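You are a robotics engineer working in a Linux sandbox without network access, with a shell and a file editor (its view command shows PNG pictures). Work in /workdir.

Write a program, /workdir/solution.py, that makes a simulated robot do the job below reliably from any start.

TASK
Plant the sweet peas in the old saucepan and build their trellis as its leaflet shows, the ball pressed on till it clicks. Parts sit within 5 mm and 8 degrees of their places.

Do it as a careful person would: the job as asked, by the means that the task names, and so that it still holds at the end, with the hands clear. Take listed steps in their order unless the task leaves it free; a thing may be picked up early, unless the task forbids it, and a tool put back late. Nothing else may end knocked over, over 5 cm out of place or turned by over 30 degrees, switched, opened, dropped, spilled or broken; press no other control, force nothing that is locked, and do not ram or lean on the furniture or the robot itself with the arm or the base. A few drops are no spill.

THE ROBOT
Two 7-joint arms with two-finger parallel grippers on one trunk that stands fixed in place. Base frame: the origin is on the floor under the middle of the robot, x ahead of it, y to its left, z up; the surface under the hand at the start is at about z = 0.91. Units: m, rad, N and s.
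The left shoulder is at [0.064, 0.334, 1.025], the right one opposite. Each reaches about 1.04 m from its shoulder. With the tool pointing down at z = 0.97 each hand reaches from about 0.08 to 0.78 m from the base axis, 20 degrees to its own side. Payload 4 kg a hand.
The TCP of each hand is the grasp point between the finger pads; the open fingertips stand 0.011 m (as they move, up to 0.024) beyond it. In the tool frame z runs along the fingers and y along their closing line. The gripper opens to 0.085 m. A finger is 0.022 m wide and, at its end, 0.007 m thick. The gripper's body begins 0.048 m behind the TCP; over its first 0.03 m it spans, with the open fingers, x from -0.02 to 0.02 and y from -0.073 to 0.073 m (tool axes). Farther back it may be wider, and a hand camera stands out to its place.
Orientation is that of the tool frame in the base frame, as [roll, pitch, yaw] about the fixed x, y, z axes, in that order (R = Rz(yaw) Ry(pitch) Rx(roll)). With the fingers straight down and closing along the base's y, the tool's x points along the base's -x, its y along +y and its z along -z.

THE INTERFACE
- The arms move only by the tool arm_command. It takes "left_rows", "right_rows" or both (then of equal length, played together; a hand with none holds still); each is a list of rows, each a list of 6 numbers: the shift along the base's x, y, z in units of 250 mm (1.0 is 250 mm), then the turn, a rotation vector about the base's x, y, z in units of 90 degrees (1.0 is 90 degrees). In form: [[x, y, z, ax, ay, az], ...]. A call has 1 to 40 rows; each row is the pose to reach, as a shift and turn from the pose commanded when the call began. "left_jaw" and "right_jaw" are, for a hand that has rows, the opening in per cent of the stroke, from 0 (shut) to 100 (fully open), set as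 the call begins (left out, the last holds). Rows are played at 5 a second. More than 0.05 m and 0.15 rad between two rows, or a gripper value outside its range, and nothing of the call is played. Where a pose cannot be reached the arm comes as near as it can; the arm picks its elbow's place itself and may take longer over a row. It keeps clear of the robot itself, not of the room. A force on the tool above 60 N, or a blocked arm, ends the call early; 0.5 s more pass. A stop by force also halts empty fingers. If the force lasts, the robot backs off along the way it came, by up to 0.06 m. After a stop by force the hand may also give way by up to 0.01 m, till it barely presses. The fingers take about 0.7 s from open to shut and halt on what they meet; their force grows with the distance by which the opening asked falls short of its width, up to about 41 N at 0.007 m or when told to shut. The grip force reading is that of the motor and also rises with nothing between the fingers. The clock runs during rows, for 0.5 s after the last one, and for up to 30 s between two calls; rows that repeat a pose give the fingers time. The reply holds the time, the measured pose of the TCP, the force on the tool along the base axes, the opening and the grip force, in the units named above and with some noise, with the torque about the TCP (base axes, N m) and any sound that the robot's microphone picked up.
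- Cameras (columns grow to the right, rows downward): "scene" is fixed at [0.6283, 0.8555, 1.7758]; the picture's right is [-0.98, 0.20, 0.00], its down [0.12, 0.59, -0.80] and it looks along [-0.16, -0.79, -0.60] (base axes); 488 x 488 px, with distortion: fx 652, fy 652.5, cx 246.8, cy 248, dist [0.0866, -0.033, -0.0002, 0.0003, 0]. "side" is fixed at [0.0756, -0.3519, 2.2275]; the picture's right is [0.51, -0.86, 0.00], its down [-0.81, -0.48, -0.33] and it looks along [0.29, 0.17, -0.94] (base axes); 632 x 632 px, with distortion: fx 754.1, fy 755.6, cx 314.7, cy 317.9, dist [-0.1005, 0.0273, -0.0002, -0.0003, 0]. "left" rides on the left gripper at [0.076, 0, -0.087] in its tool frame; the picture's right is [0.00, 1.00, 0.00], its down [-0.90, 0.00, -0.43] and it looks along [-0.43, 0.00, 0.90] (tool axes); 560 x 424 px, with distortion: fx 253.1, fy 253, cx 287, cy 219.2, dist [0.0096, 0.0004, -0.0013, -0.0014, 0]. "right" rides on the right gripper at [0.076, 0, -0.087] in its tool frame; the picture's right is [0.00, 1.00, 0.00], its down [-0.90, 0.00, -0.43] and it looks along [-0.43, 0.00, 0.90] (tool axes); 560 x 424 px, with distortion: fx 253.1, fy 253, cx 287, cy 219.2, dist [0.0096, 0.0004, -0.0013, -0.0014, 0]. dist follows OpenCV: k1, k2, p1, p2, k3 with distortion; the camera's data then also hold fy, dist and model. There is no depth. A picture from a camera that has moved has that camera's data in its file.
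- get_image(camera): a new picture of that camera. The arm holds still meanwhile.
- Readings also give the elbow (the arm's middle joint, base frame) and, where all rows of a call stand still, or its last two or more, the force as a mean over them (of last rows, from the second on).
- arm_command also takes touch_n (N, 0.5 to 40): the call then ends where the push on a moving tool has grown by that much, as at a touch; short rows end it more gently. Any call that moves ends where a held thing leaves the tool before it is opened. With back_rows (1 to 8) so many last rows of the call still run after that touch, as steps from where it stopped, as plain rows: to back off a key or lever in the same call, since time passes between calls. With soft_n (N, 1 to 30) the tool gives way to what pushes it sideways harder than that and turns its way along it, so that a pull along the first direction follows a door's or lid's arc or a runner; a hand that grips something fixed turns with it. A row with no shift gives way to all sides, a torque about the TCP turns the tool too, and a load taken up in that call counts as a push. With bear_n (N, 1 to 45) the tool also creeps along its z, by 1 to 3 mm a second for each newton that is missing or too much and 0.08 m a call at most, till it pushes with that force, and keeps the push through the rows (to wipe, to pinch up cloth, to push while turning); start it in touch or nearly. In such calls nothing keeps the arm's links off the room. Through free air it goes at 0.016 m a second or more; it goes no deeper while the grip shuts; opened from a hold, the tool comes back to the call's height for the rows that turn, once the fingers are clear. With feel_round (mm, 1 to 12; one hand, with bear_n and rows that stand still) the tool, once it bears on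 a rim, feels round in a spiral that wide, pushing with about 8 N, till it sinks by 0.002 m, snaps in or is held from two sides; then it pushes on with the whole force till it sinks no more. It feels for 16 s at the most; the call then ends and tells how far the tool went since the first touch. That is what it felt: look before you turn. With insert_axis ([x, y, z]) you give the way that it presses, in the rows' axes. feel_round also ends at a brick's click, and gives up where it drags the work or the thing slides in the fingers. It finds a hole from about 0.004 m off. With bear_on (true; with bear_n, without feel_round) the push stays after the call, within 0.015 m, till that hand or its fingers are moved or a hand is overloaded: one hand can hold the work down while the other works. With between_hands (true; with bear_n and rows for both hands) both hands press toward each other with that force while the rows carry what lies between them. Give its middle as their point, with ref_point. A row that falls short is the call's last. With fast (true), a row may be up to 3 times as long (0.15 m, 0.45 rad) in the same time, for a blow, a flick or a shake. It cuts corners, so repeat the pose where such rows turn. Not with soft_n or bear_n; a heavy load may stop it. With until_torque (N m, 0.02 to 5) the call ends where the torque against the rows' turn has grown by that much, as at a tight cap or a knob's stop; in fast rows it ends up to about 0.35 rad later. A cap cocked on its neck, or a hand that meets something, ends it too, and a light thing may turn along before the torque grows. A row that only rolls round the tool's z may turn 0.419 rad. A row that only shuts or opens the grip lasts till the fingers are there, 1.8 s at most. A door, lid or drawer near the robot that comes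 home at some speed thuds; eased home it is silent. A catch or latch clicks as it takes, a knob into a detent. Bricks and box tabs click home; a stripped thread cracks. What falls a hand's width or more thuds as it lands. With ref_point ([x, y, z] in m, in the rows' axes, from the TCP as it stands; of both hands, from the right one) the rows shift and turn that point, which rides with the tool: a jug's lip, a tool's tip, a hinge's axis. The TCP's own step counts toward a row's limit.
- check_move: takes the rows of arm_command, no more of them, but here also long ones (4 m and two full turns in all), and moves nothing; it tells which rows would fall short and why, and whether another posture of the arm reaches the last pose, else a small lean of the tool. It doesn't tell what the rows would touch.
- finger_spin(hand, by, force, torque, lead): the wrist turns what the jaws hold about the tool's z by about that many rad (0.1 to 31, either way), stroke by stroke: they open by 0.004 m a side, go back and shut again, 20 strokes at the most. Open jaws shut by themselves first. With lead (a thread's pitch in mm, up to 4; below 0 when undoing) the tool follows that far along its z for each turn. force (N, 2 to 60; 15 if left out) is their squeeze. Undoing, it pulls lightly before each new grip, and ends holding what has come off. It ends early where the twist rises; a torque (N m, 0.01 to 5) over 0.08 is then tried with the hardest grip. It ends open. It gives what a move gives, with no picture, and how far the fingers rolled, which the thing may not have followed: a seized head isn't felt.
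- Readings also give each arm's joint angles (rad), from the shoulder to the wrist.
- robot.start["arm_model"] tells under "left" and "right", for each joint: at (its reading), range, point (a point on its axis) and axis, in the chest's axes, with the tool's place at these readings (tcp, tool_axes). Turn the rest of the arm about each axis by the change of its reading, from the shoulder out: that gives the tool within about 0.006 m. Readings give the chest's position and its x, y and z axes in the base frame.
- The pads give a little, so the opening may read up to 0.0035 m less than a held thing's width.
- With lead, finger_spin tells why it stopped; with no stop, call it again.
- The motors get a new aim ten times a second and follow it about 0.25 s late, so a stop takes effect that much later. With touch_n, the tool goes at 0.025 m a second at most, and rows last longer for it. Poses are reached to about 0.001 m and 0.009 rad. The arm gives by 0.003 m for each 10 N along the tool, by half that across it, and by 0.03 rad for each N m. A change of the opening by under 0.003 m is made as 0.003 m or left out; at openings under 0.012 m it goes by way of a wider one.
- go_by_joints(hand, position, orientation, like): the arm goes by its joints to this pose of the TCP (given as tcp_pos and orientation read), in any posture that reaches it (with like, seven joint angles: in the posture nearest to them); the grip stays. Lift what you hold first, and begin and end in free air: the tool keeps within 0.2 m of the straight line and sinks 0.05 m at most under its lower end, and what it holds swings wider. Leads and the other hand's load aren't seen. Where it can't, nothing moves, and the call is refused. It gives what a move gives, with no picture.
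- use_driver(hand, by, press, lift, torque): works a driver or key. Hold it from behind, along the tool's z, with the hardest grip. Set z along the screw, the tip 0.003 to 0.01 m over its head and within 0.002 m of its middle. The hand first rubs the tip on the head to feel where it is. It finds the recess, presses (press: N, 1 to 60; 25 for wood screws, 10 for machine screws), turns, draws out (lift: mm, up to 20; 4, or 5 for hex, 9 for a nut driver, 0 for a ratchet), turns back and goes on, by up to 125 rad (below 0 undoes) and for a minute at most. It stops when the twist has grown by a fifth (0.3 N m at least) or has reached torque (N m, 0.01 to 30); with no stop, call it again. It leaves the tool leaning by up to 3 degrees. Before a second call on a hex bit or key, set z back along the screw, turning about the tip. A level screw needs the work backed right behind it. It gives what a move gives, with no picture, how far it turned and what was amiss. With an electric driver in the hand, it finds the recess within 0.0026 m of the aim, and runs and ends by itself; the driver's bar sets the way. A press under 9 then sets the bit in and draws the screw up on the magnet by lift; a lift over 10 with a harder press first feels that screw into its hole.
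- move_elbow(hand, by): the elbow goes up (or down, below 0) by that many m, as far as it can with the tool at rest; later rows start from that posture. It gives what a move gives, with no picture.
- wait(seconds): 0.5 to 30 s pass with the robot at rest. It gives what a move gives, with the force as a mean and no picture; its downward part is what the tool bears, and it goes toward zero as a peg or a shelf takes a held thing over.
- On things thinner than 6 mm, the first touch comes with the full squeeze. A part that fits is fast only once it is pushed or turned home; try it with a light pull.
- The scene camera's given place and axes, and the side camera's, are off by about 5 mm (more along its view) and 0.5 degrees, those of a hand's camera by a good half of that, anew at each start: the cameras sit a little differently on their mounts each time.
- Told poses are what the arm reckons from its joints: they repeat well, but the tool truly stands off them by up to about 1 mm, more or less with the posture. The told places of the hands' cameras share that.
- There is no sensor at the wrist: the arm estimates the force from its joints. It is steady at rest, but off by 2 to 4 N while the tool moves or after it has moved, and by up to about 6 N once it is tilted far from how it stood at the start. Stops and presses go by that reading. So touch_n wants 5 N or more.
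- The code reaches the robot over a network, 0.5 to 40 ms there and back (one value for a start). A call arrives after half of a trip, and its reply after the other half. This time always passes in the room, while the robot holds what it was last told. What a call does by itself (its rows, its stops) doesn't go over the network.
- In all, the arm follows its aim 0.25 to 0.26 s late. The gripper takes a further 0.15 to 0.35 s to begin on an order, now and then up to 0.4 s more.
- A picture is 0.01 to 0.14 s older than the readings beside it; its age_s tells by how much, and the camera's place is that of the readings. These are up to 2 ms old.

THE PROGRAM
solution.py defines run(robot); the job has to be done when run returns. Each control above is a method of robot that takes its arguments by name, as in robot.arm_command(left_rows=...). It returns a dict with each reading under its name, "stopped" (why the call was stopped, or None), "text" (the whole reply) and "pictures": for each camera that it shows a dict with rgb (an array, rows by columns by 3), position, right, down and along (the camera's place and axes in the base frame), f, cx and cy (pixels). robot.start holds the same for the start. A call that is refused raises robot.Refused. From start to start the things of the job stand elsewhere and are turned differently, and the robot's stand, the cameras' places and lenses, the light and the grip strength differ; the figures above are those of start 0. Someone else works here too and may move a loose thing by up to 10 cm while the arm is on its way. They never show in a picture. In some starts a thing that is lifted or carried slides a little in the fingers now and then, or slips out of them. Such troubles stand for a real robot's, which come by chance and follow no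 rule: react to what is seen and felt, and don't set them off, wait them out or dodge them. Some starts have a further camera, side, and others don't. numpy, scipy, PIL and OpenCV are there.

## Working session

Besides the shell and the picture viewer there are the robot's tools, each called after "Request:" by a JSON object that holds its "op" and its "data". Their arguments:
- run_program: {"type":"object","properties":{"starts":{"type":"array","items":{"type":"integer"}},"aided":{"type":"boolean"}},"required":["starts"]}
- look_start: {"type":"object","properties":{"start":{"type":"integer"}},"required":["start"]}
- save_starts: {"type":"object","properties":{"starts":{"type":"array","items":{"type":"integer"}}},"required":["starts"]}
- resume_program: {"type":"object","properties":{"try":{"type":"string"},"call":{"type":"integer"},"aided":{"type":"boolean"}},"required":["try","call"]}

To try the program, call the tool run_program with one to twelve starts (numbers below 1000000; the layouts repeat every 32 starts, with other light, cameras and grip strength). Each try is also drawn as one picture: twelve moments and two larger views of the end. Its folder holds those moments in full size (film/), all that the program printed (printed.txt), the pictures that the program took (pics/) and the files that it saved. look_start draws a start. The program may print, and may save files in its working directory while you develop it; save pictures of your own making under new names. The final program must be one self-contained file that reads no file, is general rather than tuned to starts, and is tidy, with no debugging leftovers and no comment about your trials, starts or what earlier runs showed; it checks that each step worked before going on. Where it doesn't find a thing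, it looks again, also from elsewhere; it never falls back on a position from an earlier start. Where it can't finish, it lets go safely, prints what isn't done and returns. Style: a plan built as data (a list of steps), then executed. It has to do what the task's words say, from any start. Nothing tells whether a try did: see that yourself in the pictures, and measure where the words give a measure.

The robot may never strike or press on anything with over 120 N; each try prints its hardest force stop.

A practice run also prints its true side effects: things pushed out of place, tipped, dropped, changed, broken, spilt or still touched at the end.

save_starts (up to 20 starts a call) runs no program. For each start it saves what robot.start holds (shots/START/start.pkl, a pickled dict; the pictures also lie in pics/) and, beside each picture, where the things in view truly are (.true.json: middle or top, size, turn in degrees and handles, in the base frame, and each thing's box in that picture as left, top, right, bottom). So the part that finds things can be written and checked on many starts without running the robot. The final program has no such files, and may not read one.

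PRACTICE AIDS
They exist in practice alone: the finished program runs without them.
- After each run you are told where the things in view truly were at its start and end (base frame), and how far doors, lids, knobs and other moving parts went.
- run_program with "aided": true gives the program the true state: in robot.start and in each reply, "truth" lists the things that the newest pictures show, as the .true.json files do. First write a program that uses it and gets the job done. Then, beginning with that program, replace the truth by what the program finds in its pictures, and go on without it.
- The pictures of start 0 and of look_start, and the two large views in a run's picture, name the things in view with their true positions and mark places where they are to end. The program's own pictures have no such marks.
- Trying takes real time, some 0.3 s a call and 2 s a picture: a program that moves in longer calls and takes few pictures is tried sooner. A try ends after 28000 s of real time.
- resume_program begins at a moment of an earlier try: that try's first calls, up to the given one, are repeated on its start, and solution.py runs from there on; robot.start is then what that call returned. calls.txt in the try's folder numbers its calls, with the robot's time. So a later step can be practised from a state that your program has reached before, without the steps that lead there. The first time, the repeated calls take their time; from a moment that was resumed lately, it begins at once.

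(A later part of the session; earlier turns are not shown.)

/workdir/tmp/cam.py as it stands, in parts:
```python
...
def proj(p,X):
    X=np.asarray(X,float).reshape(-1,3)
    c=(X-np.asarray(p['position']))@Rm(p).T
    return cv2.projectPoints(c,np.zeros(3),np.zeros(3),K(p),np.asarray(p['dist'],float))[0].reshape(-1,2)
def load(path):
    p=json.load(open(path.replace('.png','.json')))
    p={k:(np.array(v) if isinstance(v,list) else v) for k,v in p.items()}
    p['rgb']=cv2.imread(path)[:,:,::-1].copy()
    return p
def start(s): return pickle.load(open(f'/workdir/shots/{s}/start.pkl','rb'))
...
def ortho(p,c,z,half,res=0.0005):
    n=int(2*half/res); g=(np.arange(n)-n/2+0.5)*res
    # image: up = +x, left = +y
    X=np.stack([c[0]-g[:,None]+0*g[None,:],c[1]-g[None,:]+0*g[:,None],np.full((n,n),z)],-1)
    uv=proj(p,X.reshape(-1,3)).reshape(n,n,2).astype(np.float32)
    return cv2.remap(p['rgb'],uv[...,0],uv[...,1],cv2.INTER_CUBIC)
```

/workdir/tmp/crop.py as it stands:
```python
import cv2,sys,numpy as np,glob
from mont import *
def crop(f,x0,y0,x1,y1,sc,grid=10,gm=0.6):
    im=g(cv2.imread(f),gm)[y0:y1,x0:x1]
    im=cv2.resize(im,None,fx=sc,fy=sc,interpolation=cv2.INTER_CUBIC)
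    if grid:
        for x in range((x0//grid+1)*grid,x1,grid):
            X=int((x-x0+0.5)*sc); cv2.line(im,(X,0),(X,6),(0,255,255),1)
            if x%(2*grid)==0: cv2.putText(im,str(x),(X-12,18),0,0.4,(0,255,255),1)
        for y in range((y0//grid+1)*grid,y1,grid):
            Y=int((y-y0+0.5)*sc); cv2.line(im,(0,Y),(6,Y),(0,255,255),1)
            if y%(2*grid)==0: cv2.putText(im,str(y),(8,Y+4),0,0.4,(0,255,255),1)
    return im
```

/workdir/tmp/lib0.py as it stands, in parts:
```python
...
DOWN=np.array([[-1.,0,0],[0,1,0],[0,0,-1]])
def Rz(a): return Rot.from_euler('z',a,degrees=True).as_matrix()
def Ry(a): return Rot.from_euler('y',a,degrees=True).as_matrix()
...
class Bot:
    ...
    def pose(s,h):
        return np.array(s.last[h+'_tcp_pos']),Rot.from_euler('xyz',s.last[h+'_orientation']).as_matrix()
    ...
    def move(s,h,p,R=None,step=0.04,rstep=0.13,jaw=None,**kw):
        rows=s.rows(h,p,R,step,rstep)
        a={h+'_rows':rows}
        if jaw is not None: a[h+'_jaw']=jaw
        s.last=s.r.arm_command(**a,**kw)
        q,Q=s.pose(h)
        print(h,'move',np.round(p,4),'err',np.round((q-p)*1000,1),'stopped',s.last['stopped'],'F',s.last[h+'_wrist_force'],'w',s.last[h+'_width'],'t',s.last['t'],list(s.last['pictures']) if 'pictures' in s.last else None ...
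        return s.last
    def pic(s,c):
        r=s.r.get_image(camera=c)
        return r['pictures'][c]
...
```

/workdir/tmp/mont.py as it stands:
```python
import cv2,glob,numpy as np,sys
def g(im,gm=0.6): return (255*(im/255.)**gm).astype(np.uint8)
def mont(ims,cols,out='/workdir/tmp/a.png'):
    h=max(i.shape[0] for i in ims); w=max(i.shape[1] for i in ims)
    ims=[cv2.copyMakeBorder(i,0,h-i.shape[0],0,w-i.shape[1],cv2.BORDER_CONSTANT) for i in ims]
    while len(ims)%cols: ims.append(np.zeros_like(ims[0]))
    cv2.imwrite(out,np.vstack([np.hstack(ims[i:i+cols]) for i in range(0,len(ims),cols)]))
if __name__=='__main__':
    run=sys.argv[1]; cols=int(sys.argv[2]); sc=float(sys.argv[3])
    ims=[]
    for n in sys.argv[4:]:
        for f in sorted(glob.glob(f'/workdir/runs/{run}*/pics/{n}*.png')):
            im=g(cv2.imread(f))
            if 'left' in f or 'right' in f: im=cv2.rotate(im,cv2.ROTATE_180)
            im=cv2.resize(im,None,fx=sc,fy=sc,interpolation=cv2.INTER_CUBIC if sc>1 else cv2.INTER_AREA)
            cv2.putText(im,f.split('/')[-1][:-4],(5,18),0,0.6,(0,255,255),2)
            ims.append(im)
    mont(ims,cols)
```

View /workdir/tmp/a.png

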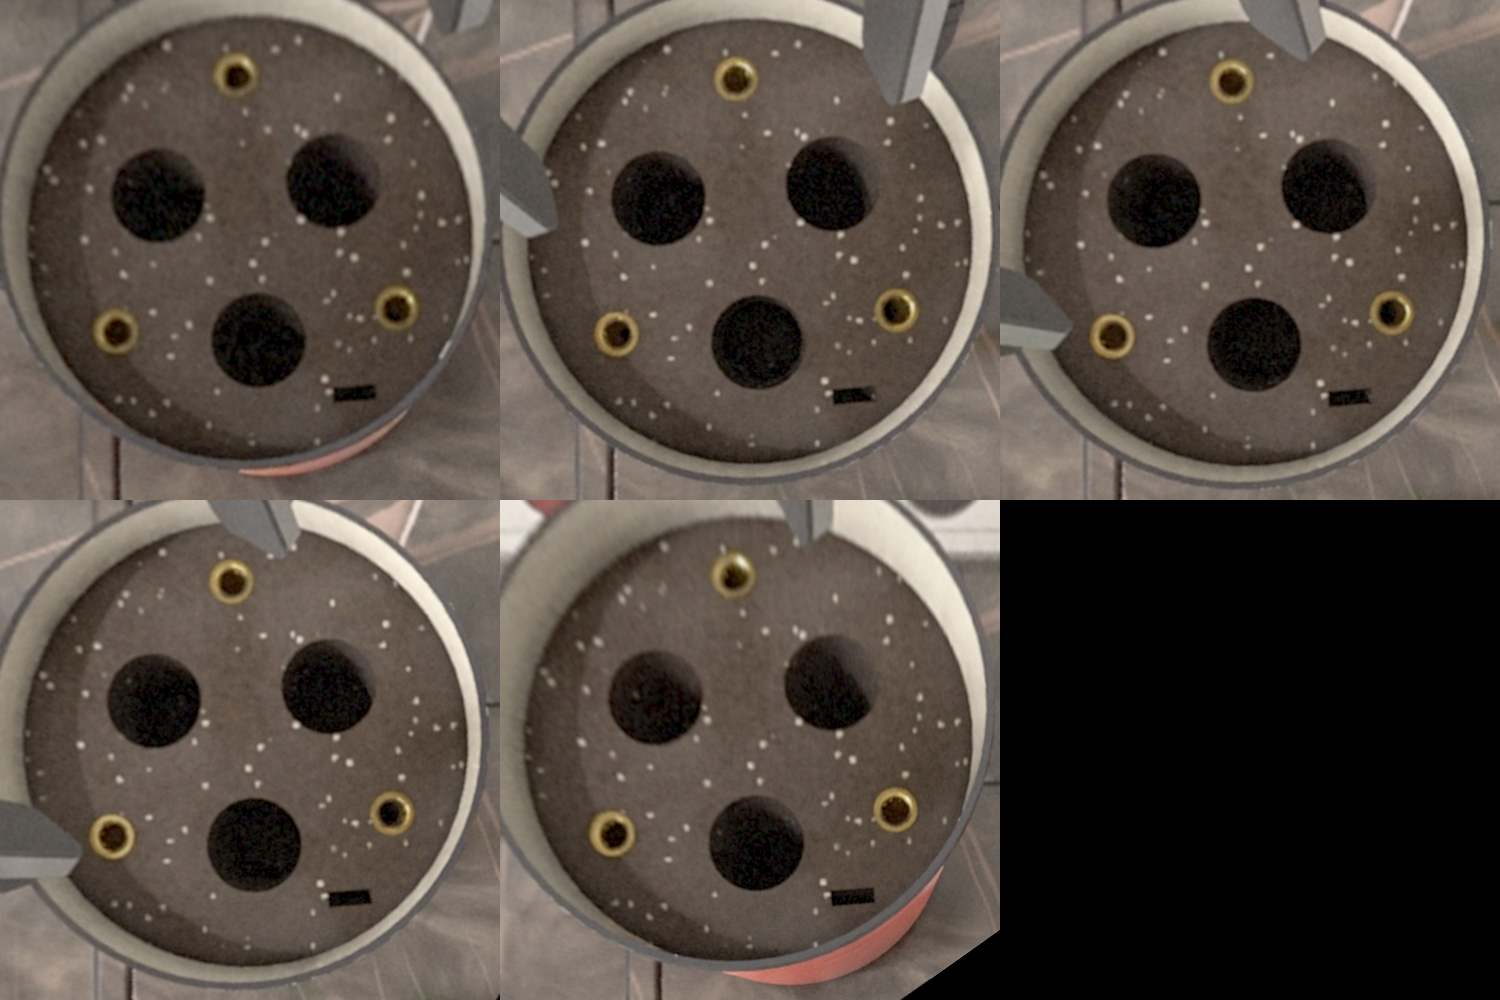

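```bash
cd /workdir/tmp; python3 -c "
from cam import *; from kin import *
np.set_printoptions(precision=3,suppress=True,linewidth=150)
d=start(0)
for h,q1 in (('left',[0.881, 0.586, 0.112, 0.675, 0.368, 1.45, 2.375]),('right',[0.805, -0.122, 0.691, 1.18, 0.086, 2.053, 3.065])):
    k=Kin(d,h); q=np.array(d[h+'_joint angles']); p0,R0,_,_=k.fk(q); p1,R1,_,_=k.fk(q1)
    rv=Rot.from_matrix(R1@R0.T).as_rotvec()
    for t in np.linspace(0,1,20):
        q,ok=k.ik(q,p0+t*(p1-p0),Rot.from_rotvec(rv*t).as_matrix()@R0)
    print(q,ok,np.array(q1))
from mont import *
f='/workdir/runs/003_start0/pics/'
ims=[g(ortho(load(f+'046_left.png'),(0.561,0.131),0.926,0.09,0.0003))[:,:,::-1],g(ortho(load(f+'048_left.png'),(0.561,0.131),0.926,0.09,0.0003))[:,:,::-1],g(ortho(load(f+'042_right.png'),(0.315,-0.343),0.926,0.09,0.0003))[:,:,::-1]]
from crop import crop
ims+=[crop(f+'056_left.png',160,70,380,290,2.72),crop(f+'060_left.png',230,140,380,310,3.5),crop(f+'042_right.png',0,0,560,424,1.07)]
mont(ims,3)
"

```

```text
[0.895 0.586 0.15  0.676 0.341 1.446 2.385] True [0.881 0.586 0.112 0.675 0.368 1.45  2.375]
[ 0.979 -0.146  0.806  1.182  0.118  2.042  3.02 ] False [ 0.805 -0.122  0.691  1.18   0.086  2.053  3.065]
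```

View /workdir/tmp/a.png

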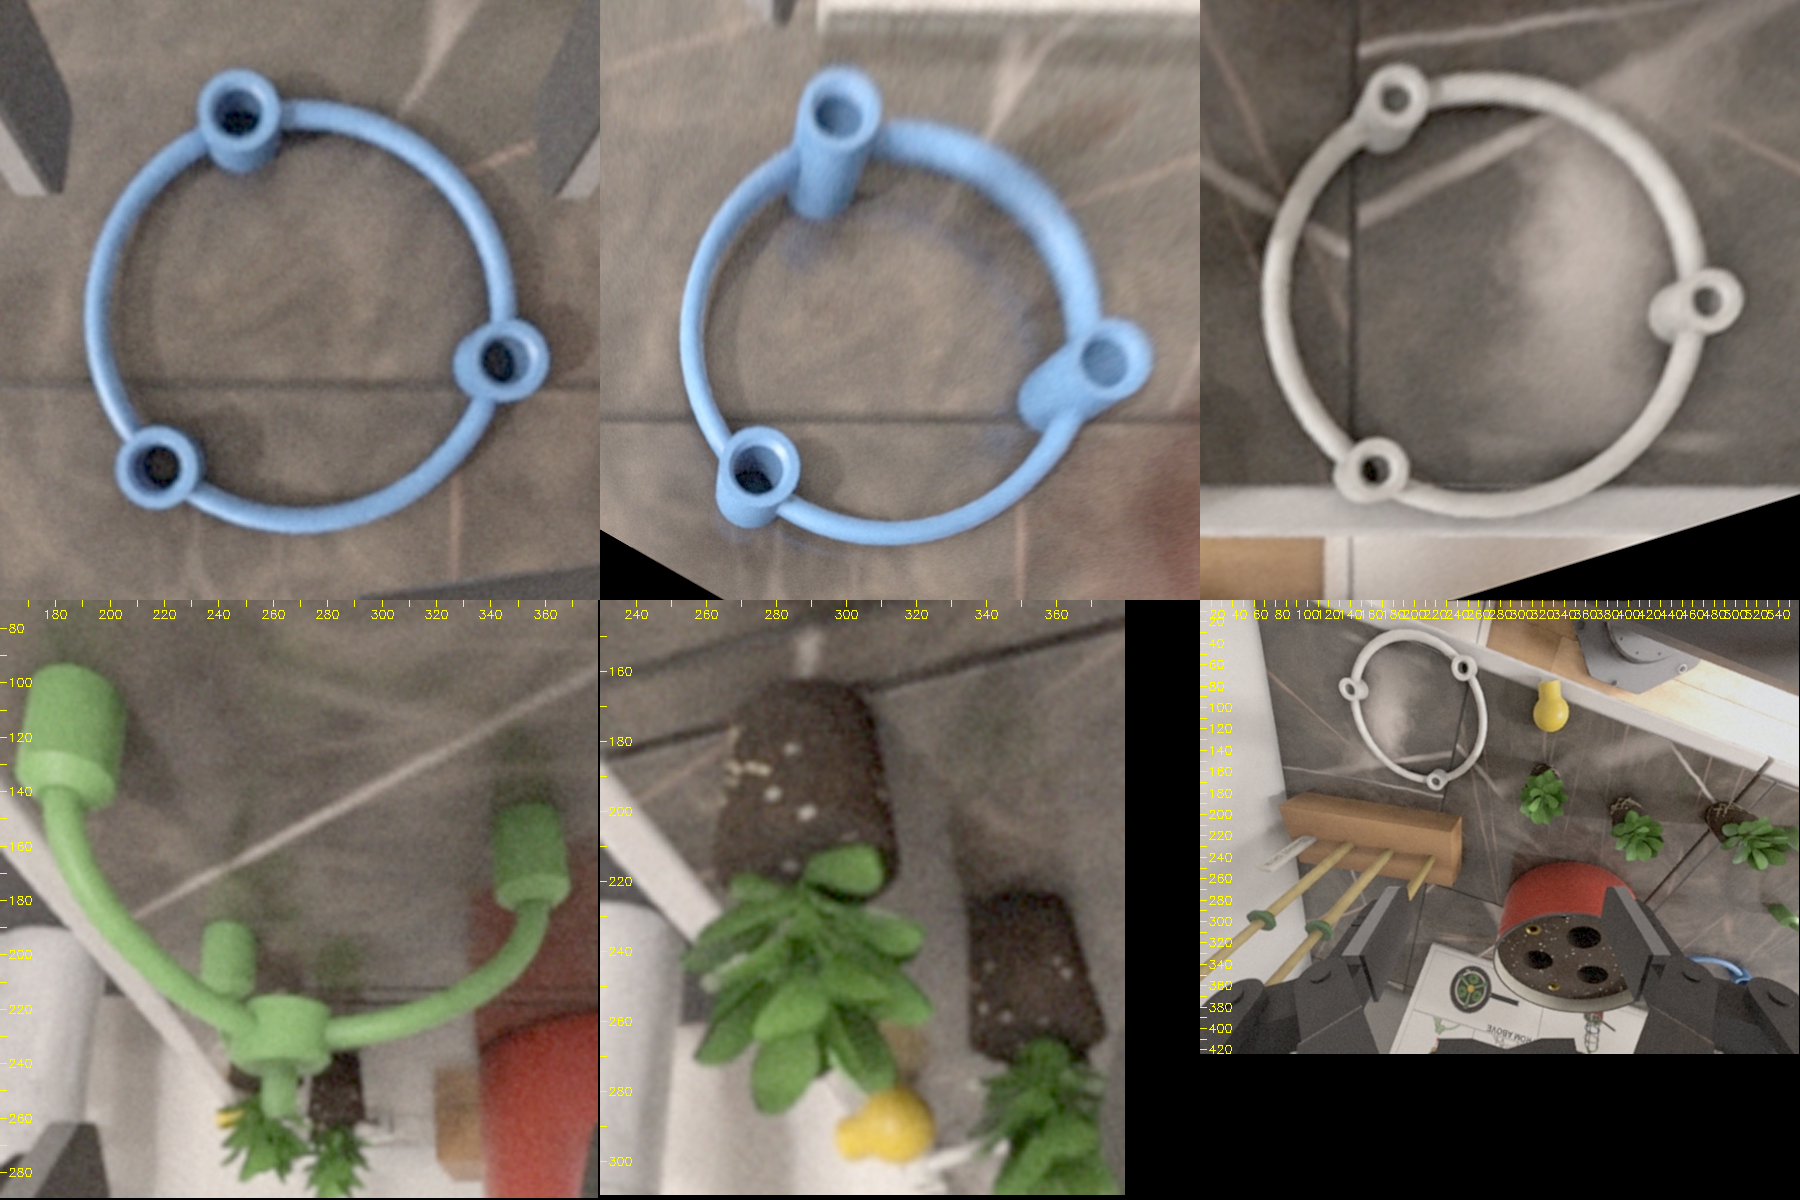

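```bash
cd /workdir; cat > tmp/arm0.py <<'E'
def turns(axis, angles):
    x, y, z = axis
    k = np.array([[0, -z, y], [z, 0, -x], [-y, x, 0.]])
    a = np.asarray(angles)[..., None, None]
    return np.eye(3) + np.sin(a) * k + (1 - np.cos(a)) * (k @ k)
X,Y,Z=np.eye(3)
def unit(v): return v/np.linalg.norm(v,axis=-1,keepdims=True)
class Arm:
    def __init__(s,start,h):
        m=start['arm_model'][h]; A=np.array(start['chest axes']).T; o=np.array(start['chest position'])
        s.zero=np.array(m['at']); s.lo,s.hi=np.array(m['range']).T
        s.points=np.array(m['point'])@A.T+o; s.axes=unit(np.array(m['axis'])@A.T)
        s.tcp=A@m['tcp']+o; s.R=Rot.from_matrix(A@np.array(m['tool_axes']).T).as_matrix()
        p,R,P,ax=s.fk(np.zeros((1,7)))
        s.signs=np.sign(ax[0].sum(1)); s.R0=R[0]; s.S=np.r_[P[0,0,:2],P[0,1,2]]
        s.L=np.diff([P[0,1,2],P[0,3,2],P[0,5,2],p[0,2]])
    def fk(s,q):
        n=len(q); R=np.tile(np.eye(3),(n,1,1)); t=np.zeros((n,3)); P=np.empty((n,7,3)); A=np.empty((n,7,3))
        for i in range(7):
            P[:,i]=R@s.points[i]+t; A[:,i]=R@s.axes[i]
            R=R@turns(s.axes[i],q[:,i]-s.zero[i]); t=P[:,i]-R@s.points[i]
        return R@s.tcp+t,R@s.R,P,A
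    def track(s,q,p,R,it=4):
        for k in range(it+1):
            p0,R0,P,A=s.fk(q); D=R@R0.transpose(0,2,1)
            e=np.c_[p-p0,0.5*np.c_[D[:,2,1]-D[:,1,2],D[:,0,2]-D[:,2,0],D[:,1,0]-D[:,0,1]]]
            if k==it: break
            J=np.concatenate([np.cross(A,p0[:,None]-P),A],2)
            q=q+(J@np.linalg.solve(J.transpose(0,2,1)@J+1e-5*np.eye(6),e[...,None]))[...,0]
        return q,np.abs(e).max(1)<1e-3
    def postures(s,p,R,swivel=np.radians(np.arange(-90,91,10))):
        a,b,c=s.L; W=p-c*R[:,2]; d=np.linalg.norm(W-s.S)
        if not abs(a-b)<d<a+b: return np.zeros((0,7))
        u=(W-s.S)/d; v=unit(Z-u*u[2]); w=np.cross(u,v); x=(d*d+a*a-b*b)/(2*d)
        E=s.S+x*u+np.sqrt(a*a-x*x)*(np.cos(swivel)[:,None]*v+np.sin(swivel)[:,None]*w)
        e1=(E-s.S)/a; e2=(W-E)/b; out=[]
        for s2 in (1,-1):
            t1=np.arctan2(s2*e1[:,1],s2*e1[:,0]); t2=s2*np.arccos(e1[:,2]); M=turns(Z,t1)@turns(Y,t2)
            f=np.einsum('nji,nj->ni',M,e2); t3=np.arctan2(f[:,1],f[:,0]); t4=np.arccos(f[:,2])
            M=(M@turns(Z,t3)@turns(Y,t4)).transpose(0,2,1)@R@s.R0.T
            for s6 in (1,-1):
                out.append(np.c_[t1,t2,t3,t4,np.arctan2(s6*M[:,1,2],s6*M[:,0,2]),s6*np.arccos(M[:,2,2]),np.arctan2(s6*M[:,2,1],-s6*M[:,2,0])]*s.signs)
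        q,ok=s.track(np.vstack(out),p,R)
        return q[ok&(q>s.lo+0.05).all(1)&(q<s.hi-0.05).all(1)]
E
cat tmp/lib0.py tmp/arm0.py > tmp/lib1.py; cat >> tmp/lib1.py <<'E'
class Bot2(Bot):
    def __init__(s,robot):
        super().__init__(robot); s.arm={h:Arm(robot.start,h) for h in ('left','right')}
    def q(s,h): return np.array(s.last[h+'_joint angles'])
    def go(s,h,p,R):
        p=np.array(p,float); Q=s.arm[h].postures(p,R)
        if not len(Q): print('no ik',p); return False
        P=s.arm[h].fk(Q)[2]; Q=Q[(P[:,3,1]>-0.40)&(P[:,3,2]>1.25)]
        if not len(Q): print('no safe ik',p); return False
        q=Q[np.argmin(np.linalg.norm(Q-s.q(h),axis=1))]; t0=s.last['t']; q0=s.q(h)
        try: s.last=s.r.go_by_joints(hand=h,position=list(p),orientation=list(Rot.from_matrix(R).as_euler('xyz')),like=list(q))
        except s.r.Refused as e: print('refused',e); return False
        print(h,np.round(p,3),'dq',np.round(np.abs(q-q0).max(),2),'qerr',np.round(s.q(h)-q,2),'perr',np.round((s.pose(h)[0]-p)*1000,1),'dt',round(s.last['t']-t0,1),s.last['stopped'])
        return True
    def look(s,h,target,dist,yaw,pitch,flip=False):
        R=Rz(yaw)@Ry(-pitch)@DOWN@Rz(180*flip)
        a=R@np.array([-0.431,0,0.902])
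        if s.go(h,np.array(target)-a*dist-R@np.array([0.076,0,-0.087]),R): s.pic(h)
E
cat tmp/lib1.py > solution.py; cat >> solution.py <<'E'
def run(robot):
    b=Bot2(robot)
    b.go('left',[0.35,0.25,1.2],DOWN); print(b.last['text'])
    # rack at (0.594,-0.33) in start 8; ball (0.354,-0.097)
    b.look('right',[0.592,-0.305,1.08],0.25,0,40)
    b.look('right',[0.592,-0.305,1.17],0.17,0,55)
    b.look('right',[0.592,-0.305,1.09],0.16,0,55)
    b.look('right',[0.592,-0.305,1.02],0.16,0,35)
    b.look('right',[0.599,-0.405,0.98],0.16,-10,30)
    b.look('right',[0.599,-0.405,0.98],0.18,-25,20)
    b.go('right',[0.4,-0.25,1.15],DOWN)
    b.look('right',[0.354,-0.097,0.925],0.22,0,-10)
    b.go('right',[0.4,-0.2,1.15],DOWN)
    # the right hand, seen by the left
    b.go('right',[0.42,-0.15,1.12],DOWN)
    b.look('left',[0.40,-0.15,1.22],0.28,-90,64.5)
    b.go('right',[0.42,-0.15,1.12],Rz(90)@DOWN); b.pic('left')
    b.move('right',[0.42,-0.15,1.12],jaw=25); b.move('right',[0.42,-0.15,1.12]);b.pic('left'); b.pic('right')
    b.go('right',[0.42,-0.15,1.12],Rz(180)@DOWN); b.pic('left')
    b.go('right',[0.42,-0.15,1.12],Rz(270)@DOWN); b.pic('left')
    b.move('right',[0.42,-0.15,1.12],jaw=0); b.move('right',[0.42,-0.15,1.12]);b.pic('left'); b.pic('right'); print(b.last['text'])
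E
```

```text
(no output)
```

Request:
{"op": "run_program", "data": {"starts": [8]}}

```text
start 8: the program ran to its end; ended at 58 s after 34 calls; force stops 0; side effects: none; picture: runs/004_start8/film.png
truly, at the start (base frame, m): old red saucepan middle [0.502, -0.025, 0.962], turned -90.0 degrees; white trellis hoop middle [0.407, -0.336, 0.918], turned 80.0 degrees; sweet pea seedling middle [0.357, -0.02, 0.951], turned -90.0 degrees; blue trellis hoop middle [0.568, 0.167, 0.918], turned -67.0 degrees; sweet pea seedling middle [0.345, -0.165, 0.951], turned -44.0 degrees; beaded cane middle [0.596, -0.355, 1.06], turned -86.0 degrees; sweet pea label middle [0.599, -0.405, 0.962], turned -86.0 degrees; sweet pea seedling middle [0.639, -0.152, 0.951], turned 47.0 degrees; beaded cane middle [0.592, -0.305, 1.06], turned -86.0 degrees; beaded cane middle [0.589, -0.255, 1.06], turned -86.0 degrees; green trellis dome middle [0.4, 0.087, 0.948], turned -89.0 degrees; yellow ball finial middle [0.354, -0.097, 0.925], turned -170.0 degrees; cane rack middle [0.594, -0.33, 0.93], turned -86.0 degrees
truly, at the end (base frame, m): old red saucepan middle [0.502, -0.025, 0.962], turned -90.0 degrees; white trellis hoop middle [0.407, -0.336, 0.918], turned 80.0 degrees; sweet pea seedling middle [0.357, -0.02, 0.951], turned -90.0 degrees; blue trellis hoop middle [0.568, 0.167, 0.918], turned -67.0 degrees; sweet pea seedling middle [0.345, -0.165, 0.951], turned -44.0 degrees; beaded cane middle [0.598, -0.366, 1.06], turned -88.0 degrees; sweet pea label middle [0.602, -0.416, 0.962], turned -86.0 degrees; sweet pea seedling middle [0.639, -0.152, 0.951], turned 47.0 degrees; beaded cane middle [0.594, -0.317, 1.06], turned -79.0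 degrees; beaded cane middle [0.591, -0.267, 1.06], turned -86.0 degrees; green trellis dome middle [0.4, 0.087, 0.948], turned -89.0 degrees; yellow ball finial middle [0.354, -0.097, 0.925], turned -170.0 degrees; cane rack middle [0.596, -0.341, 0.93], turned -86.0 degrees; trellis leaflet middle [0.816, -0.06, 1.043], turned -90.0 degrees
err [-0.1  0.1 -0.4] dt 2.0 None
right [ 0.565 -0.305  1.071] dq 1.05 qerr [ 0.01 -0.    0.01  0.    0.   -0.   -0.  ] perr [-0.1 -0.4  0. ] dt 3.3 None
right [ 0.577 -0.401  1.033] dq 0.35 qerr [-0.01  0.   -0.01 -0.   -0.01  0.    0.01] perr [-0.1  0.1 -0.2] dt 1.6 None
right [ 0.574 -0.393  1.05 ] dq 0.37 qerr [-0.01  0.   -0.03 -0.    0.01  0.   -0.01] perr [ 0.1  0.9 -0.2] dt 1.8 None
right [ 0.4  -0.25  1.15] dq 0.62 qerr [ 0.02 -0.01  0.03 -0.   -0.01 -0.    0.01] perr [0.1 0.4 0. ] dt 2.5 None
right [ 0.355 -0.097  1.038] dq 0.55 qerr [ 0.    0.   -0.   -0.    0.    0.   -0.01] perr [-0.2  0.4 -0.3] dt 2.1 None
right [ 0.4  -0.2   1.15] dq 0.36 qerr [-0. -0. -0. -0.  0.  0. -0.] perr [-0.2 -0.4  0.4] dt 1.8 None
right [ 0.42 -0.15  1.12] dq 0.22 qerr [ 0.01  0.    0.01 -0.   -0.    0.01 -0.  ] perr [ 0.2  0.  -0.2] dt 1.3 None
left [0.4   0.019 1.251] dq 3.18 qerr [-0.01  0.   -0.01  0.   -0.    0.    0.01] perr [ 0.5  0.4 -0.3] dt 9.8 None
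right [ 0.42 -0.15  1.12] dq 3.64 qerr [ 0.01  0.    0.    0.    0.   -0.    0.  ] perr [-0.2  0.   0.1] dt 11.2 None
right move [ 0.42 -0.15  1.12] err [ 0.2 -0.2  0. ] stopped None F [0.8, -0.7, -0.4] w 0.0216 t 46.4 []
right move [ 0.42 -0.15  1.12] err [ 0.  -0.1 -0.1] stopped None F [1.8, 0.1, 0.9] w 0.0216 t 47.1 []
right [ 0.42 -0.15  1.12] dq 1.32 qerr [-0.01  0.02 -0.04 -0.    0.02 -0.01 -0.02] perr [ 0.1 -0.2 -0.2] dt 4.5 None
right [ 0.42 -0.15  1.12] dq 1.38 qerr [ 0.05 -0.02  0.09  0.   -0.03  0.01  0.03] perr [-0.5  0.3 -0.4] dt 4.8 None
right move [ 0.42 -0.15  1.12] err [ 0.4 -0.3 -0.4] stopped None F [1.1, -1.0, 0.5] w 0.0 t 57.5 []
right move [ 0.42 -0.15  1.12] err [ 0.6 -0.2  1. ] stopped None F [1.1, -0.2, 1.1] w 0.0 t 58.2 []
t: 58.2
left_tcp_pos: [0.4002, 0.0188, 1.2509]
left_orientation: [3.136, 1.131, 1.566]
left_wrist_force: [0.1, -0.9, -2.5]
left_ft_torque: [-0.28, -0.07, -0.06]
left_width: 0.0853
left_grip_force: 0.1
left_joint angles: [0.082, 0.079, -0.009, 1.688, 1.991, -1.407, 1.714]
left_elbow: [0.0929, 0.3331, 1.4438]
right_tcp_pos: [0.4206, -0.1502, 1.121]
right_orientation: [3.14, 0.0, 1.567]
right_wrist_force: [1.1, -0.2, 1.1]
right_ft_torque: [0.21, 0.13, -0.24]
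right_width: 0.0
right_grip_force: 22.7
right_joint angles: [-2.019, -0.337, -2.1, 1.356, -0.29, 1.607, 1.45]
right_elbow: [0.1091, -0.194, 1.4201]
right joints allow a turn about the tool's z of: [5.061, -1.745]
chest position: [-0.0001, 0.0001, 1.0249]
chest axes: [[1.0, 0.0, 0.0], [0.0, 1.0, 0.0], [0.0, 0.0, 1.0]]
```

```bash
cd /workdir; ls runs/004*/pics | grep png | tr '\n' ' '; head -40 runs/004*/printed.txt | cut -c1-200
```

```text
000_left.png 000_right.png 000_scene.png 000_side.png 004_right.png 006_right.png 008_right.png 011_right.png 013_right.png 015_right.png 019_right.png 025_left.png 028_left.png 031_left.png 032_right.png 035_left.png 037_left.png 041_left.png 042_right.png left [0.35 0.25 1.2 ] dq 0.56 qerr [ 0.03 -0.    0.04  0.   -0.    0.   -0.  ] perr [-0.4  0.2 -0.3] dt 2.2 None
t: 2.2
left_tcp_pos: [0.3496, 0.2502, 1.1997]
left_orientation: [-3.138, -0.002, -3.138]
left_wrist_force: [0.7, -0.9, -1.3]
left_ft_torque: [0.23, -0.18, 0.0]
left_width: 0.0853
left_grip_force: 0.0
left_joint angles: [0.298, -0.017, 0.038, 1.384, -0.003, 1.777, 2.876]
left_elbow: [0.0551, 0.3371, 1.4449]
right_tcp_pos: [0.3175, -0.2009, 1.2121]
right_orientation: [3.14, 0.002, -3.14]
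right_wrist_force: [0.0, -0.5, -0.1]
right_ft_torque: [0.1, -0.01, 0.03]
right_width: 0.0853
right_grip_force: 0.1
right_joint angles: [1.887, -0.215, 1.119, 1.393, 0.199, 1.836, 2.417]
right_elbow: [0.0951, -0.4071, 1.437]
chest position: [-0.0001, 0.0001, 1.0249]
chest axes: [[1.0, 0.0001, 0.0], [-0.0001, 1.0, 0.0], [0.0, 0.0, 1.0]]
right [ 0.479 -0.305  1.166] dq 1.26 qerr [ 0.01 -0.    0.01 -0.   -0.    0.    0.  ] perr [-0.7  0.3 -0.2] dt 3.9 None
right [ 0.539 -0.305  1.21 ] dq 0.29 qerr [-0.   -0.   -0.    0.   -0.01 -0.    0.  ] perr [-0.5  0.6  0.2] dt 1.6 None
right [ 0.549 -0.305  1.129] dq 0.55 qerr [ 0.06 -0.    0.05  0.    0.05  0.01 -0.05] perr [-0.1  0.1 -0.4] dt 2.0 None
right [ 0.565 -0.305  1.071] dq 1.05 qerr [ 0.01 -0.    0.01  0.    0.   -0.   -0.  ] perr [-0.1 -0.4  0. ] dt 3.3 None
right [ 0.577 -0.401  1.033] dq 0.35 qerr [-0.01  0.   -0.01 -0.   -0.01  0.    0.01] perr [-0.1  0.1 -0.2] dt 1.6 None
right [ 0.574 -0.393  1.05 ] dq 0.37 qerr [-0.01  0.   -0.03 -0.    0.01  0.   -0.01] perr [ 0.1  0.9 -0.2] dt 1.8 None
right [ 0.4  -0.25  1.15] dq 0.62 qerr [ 0.02 -0.01  0.03 -0.   -0.01 -0.    0.01] perr [0.1 0.4 0. ] dt 2.5 None
right [ 0.355 -0.097  1.038] dq 0.55 qerr [ 0.    0.   -0.   -0.    0.    0.   -0.01] perr [-0.2  0.4 -0.3] dt 2.1 None
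right [ 0.4  -0.2   1.15] dq 0.36 qerr [-0. -0. -0. -0.  0.  0. -0.] perr [-0.2 -0.4  0.4] dt 1.8 None
right [ 0.42 -0.15  1.12] dq 0.22 qerr [ 0.01  0.    0.01 -0.   -0.    0.01 -0.  ] perr [ 0.2  0.  -0.2] dt 1.3 None
left [0.4   0.019 1.251] dq 3.18 qerr [-0.01  0.   -0.01  0.   -0.    0.    0.01] perr [ 0.5  0.4 -0.3] dt 9.8 None
right [ 0.42 -0.15  1.12] dq 3.64 qerr [ 0.01  0.    0.    0.    0.   -0.    0.  ] perr [-0.2  0.   0.1] dt 11.2 None
right move [ 0.42 -0.15  1.12] err [ 0.2 -0.2  0. ] stopped None F [0.8, -0.7, -0.4] w 0.0216 t 46.4 []
right move [ 0.42 -0.15  1.12] err [ 0.  -0.1 -0.1] stopped None F [1.8, 0.1, 0.9] w 0.0216 t 47.1 []
right [ 0.42 -0.15  1.12] dq 1.32 qerr [-0.01  0.02 -0.04 -0.    0.02 -0.01 -0.02] perr [ 0.1 -0.2 -0.2] dt 4.5 None
right [ 0.42 -0.15  1.12] dq 1.38 qerr [ 0.05 -0.02  0.09  0.   -0.03  0.01  0.03] perr [-0.5  0.3 -0.4] dt 4.8 None
right move [ 0.42 -0.15  1.12] err [ 0.4 -0.3 -0.4] stopped None F [1.1, -1.0, 0.5] w 0.0 t 57.5 []
right move [ 0.42 -0.15  1.12] err [ 0.6 -0.2  1. ] stopped None F [1.1, -0.2, 1.1] w 0.0 t 58.2 []
t: 58.2
left_tcp_pos: [0.4002, 0.0188, 1.2509]
```

```bash
cd /workdir; python3 tmp/mont.py 004 3 1.15 004 006 008 011 013 019 025 028 031
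```

```text
(no output)
```

View /workdir/tmp/a.png

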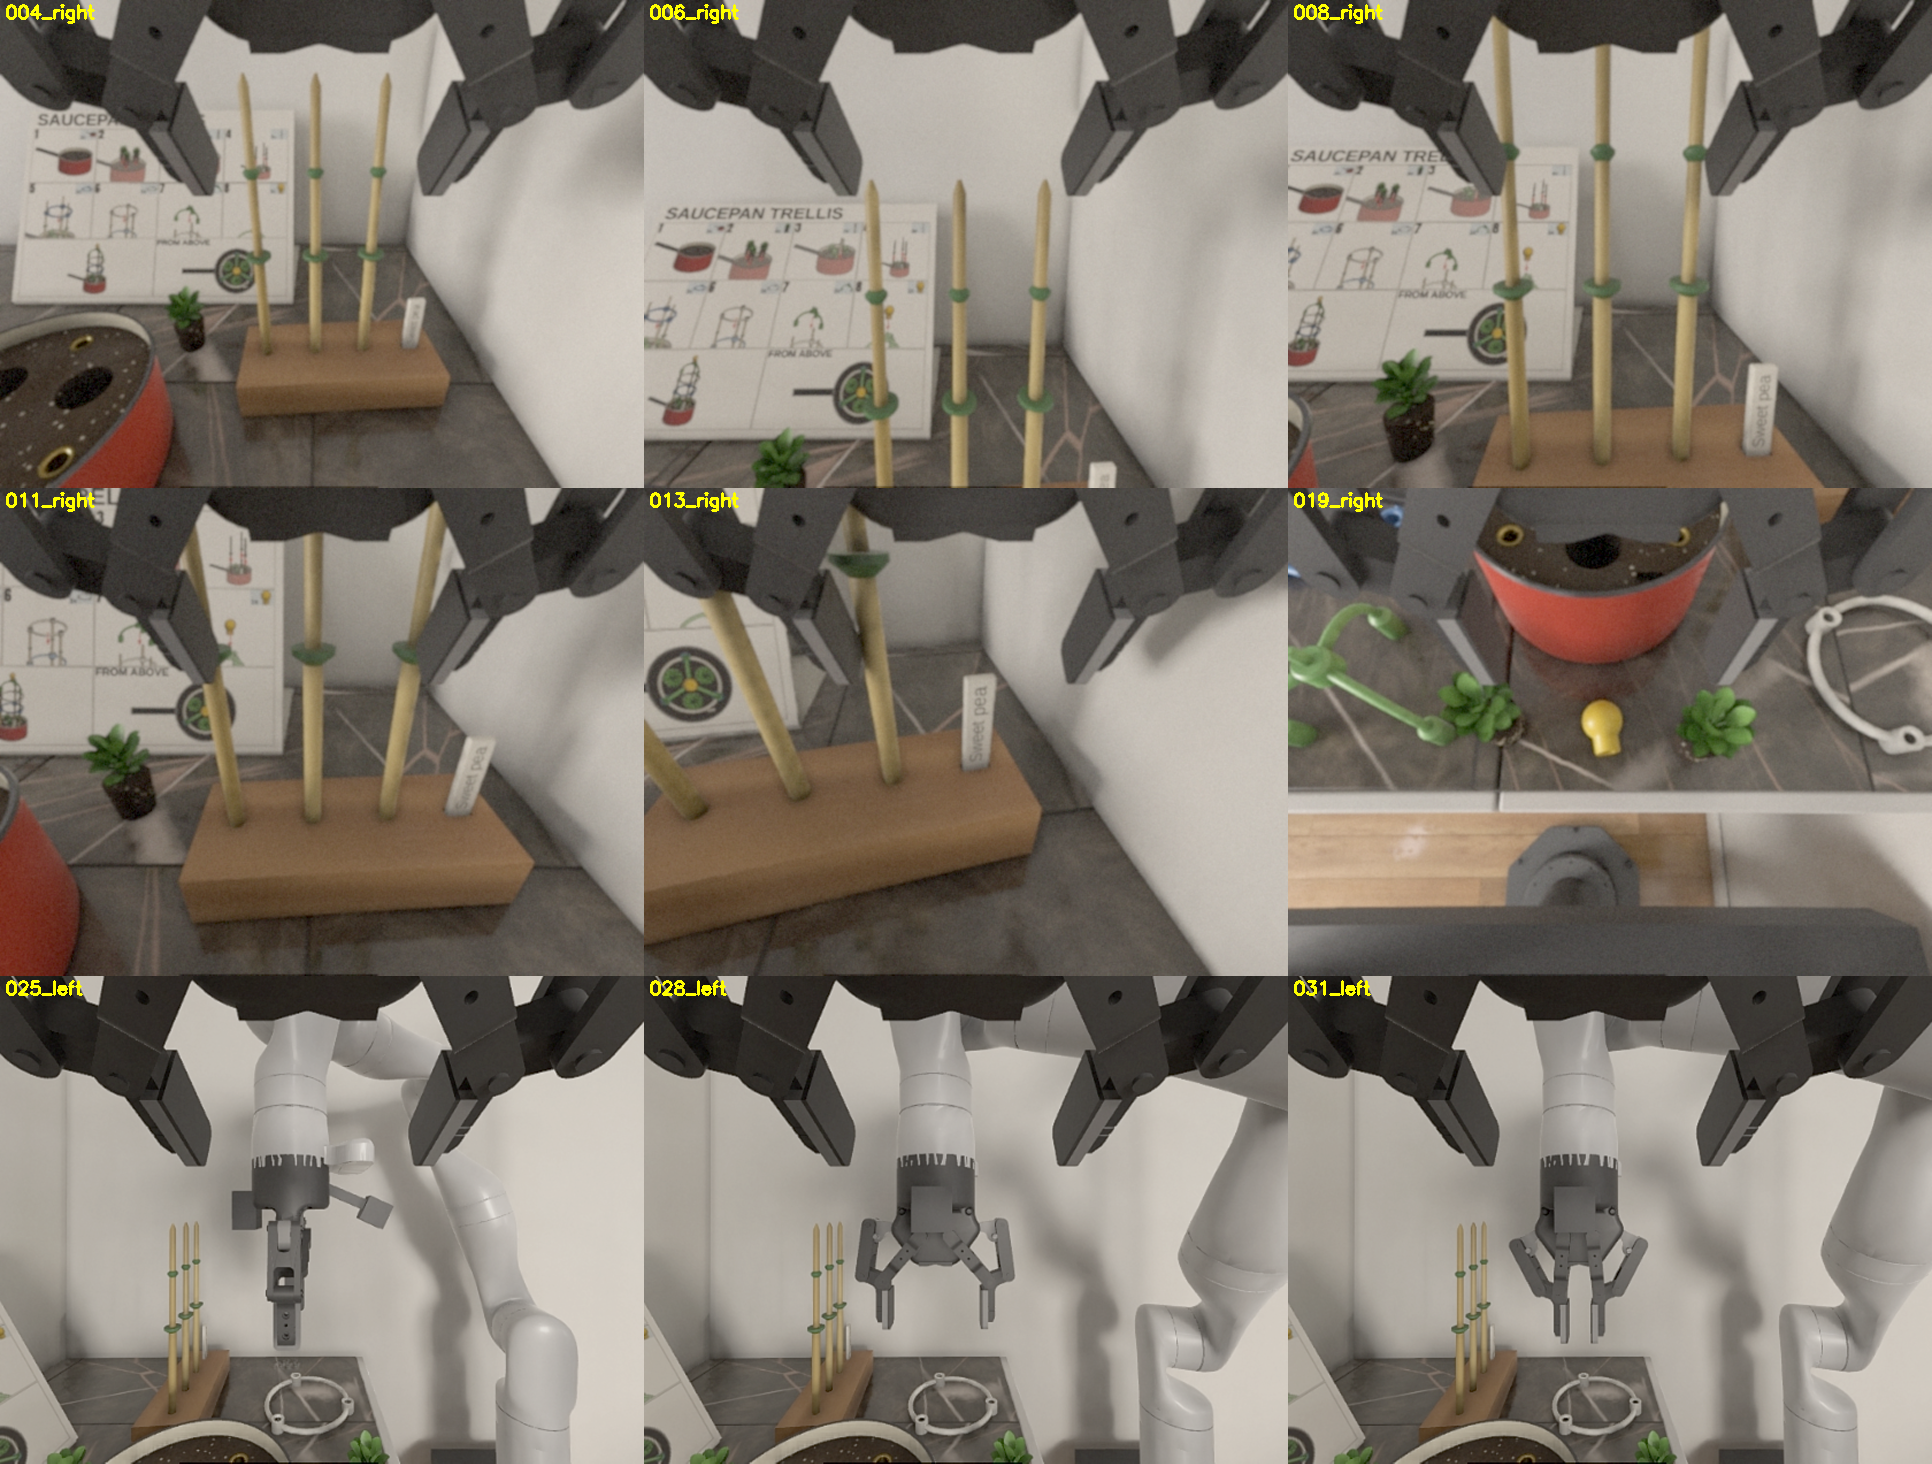

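```bash
cd /workdir/tmp; cat >> cam.py <<'E'
def plane(p,o,u,v,ur,vr,res=0.0004,tick=0.01):
    from mont import g
    a=np.arange(ur[0],ur[1],res)+res/2; b=np.arange(vr[1],vr[0],-res)-res/2
    X=np.asarray(o)+a[None,:,None]*np.asarray(u)+b[:,None,None]*np.asarray(v)
    uv=proj(p,X.reshape(-1,3)).reshape(len(b),len(a),2).astype(np.float32)
    im=g(cv2.remap(p['rgb'],uv[...,0],uv[...,1],cv2.INTER_CUBIC))[:,:,::-1].copy()
    for k in range(int(np.ceil(ur[0]/tick)),int(ur[1]/tick)+1):
        x=int((k*tick-ur[0])/res); cv2.line(im,(x,0),(x,6),(0,0,255),1)
        if k%2==0: cv2.putText(im,f'{k*tick*1000:.0f}',(x-10,18),0,0.4,(0,0,255),1)
    for k in range(int(np.ceil(vr[0]/tick)),int(vr[1]/tick)+1):
        y=int((vr[1]-k*tick)/res); cv2.line(im,(0,y),(6,y),(0,0,255),1)
        if k%2==0: cv2.putText(im,f'{k*tick*1000:.0f}',(8,y+4),0,0.4,(0,0,255),1)
    return im
E
python3 -c "
from cam import *; from mont import *
f='/workdir/runs/004_start8/pics/'
o=(0.42,-0.15,1.12)
ims=[plane(load(f+n+'_left.png'),o,(-1,0,0),(0,0,1),(-0.09,0.11) if n=='025' else (-0.085,0.085),(-0.04,0.33),0.00044) for n in ('025','028','031','037','041')]
cv2.imwrite('a.png',np.hstack(ims))
ims=[plane(load(f+n+'_right.png'),(0.592,-0.305,0),(0.07,-0.998,0),(0,0,1),(-0.075,0.125),(0.9,1.22),0.0003) for n in ('004','008')]
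ims.append(cv2.resize(np.vstack([plane(load(f+'019_right.png'),(0.354,-0.097,0.925),(0,-1,0),(1,0,0),(-0.03,0.03),(-0.03,0.03),0.0001),plane(load(f+'006_right.png'),(0.592,-0.305,0),(0.07,-0.998,0),(0,0,1),(-0.03,0.03),(1.165,1.2117),0.0001)]),(600,1067)))
cv2.imwrite('b.png',np.hstack(ims))
"

```

```text
(no output)
```

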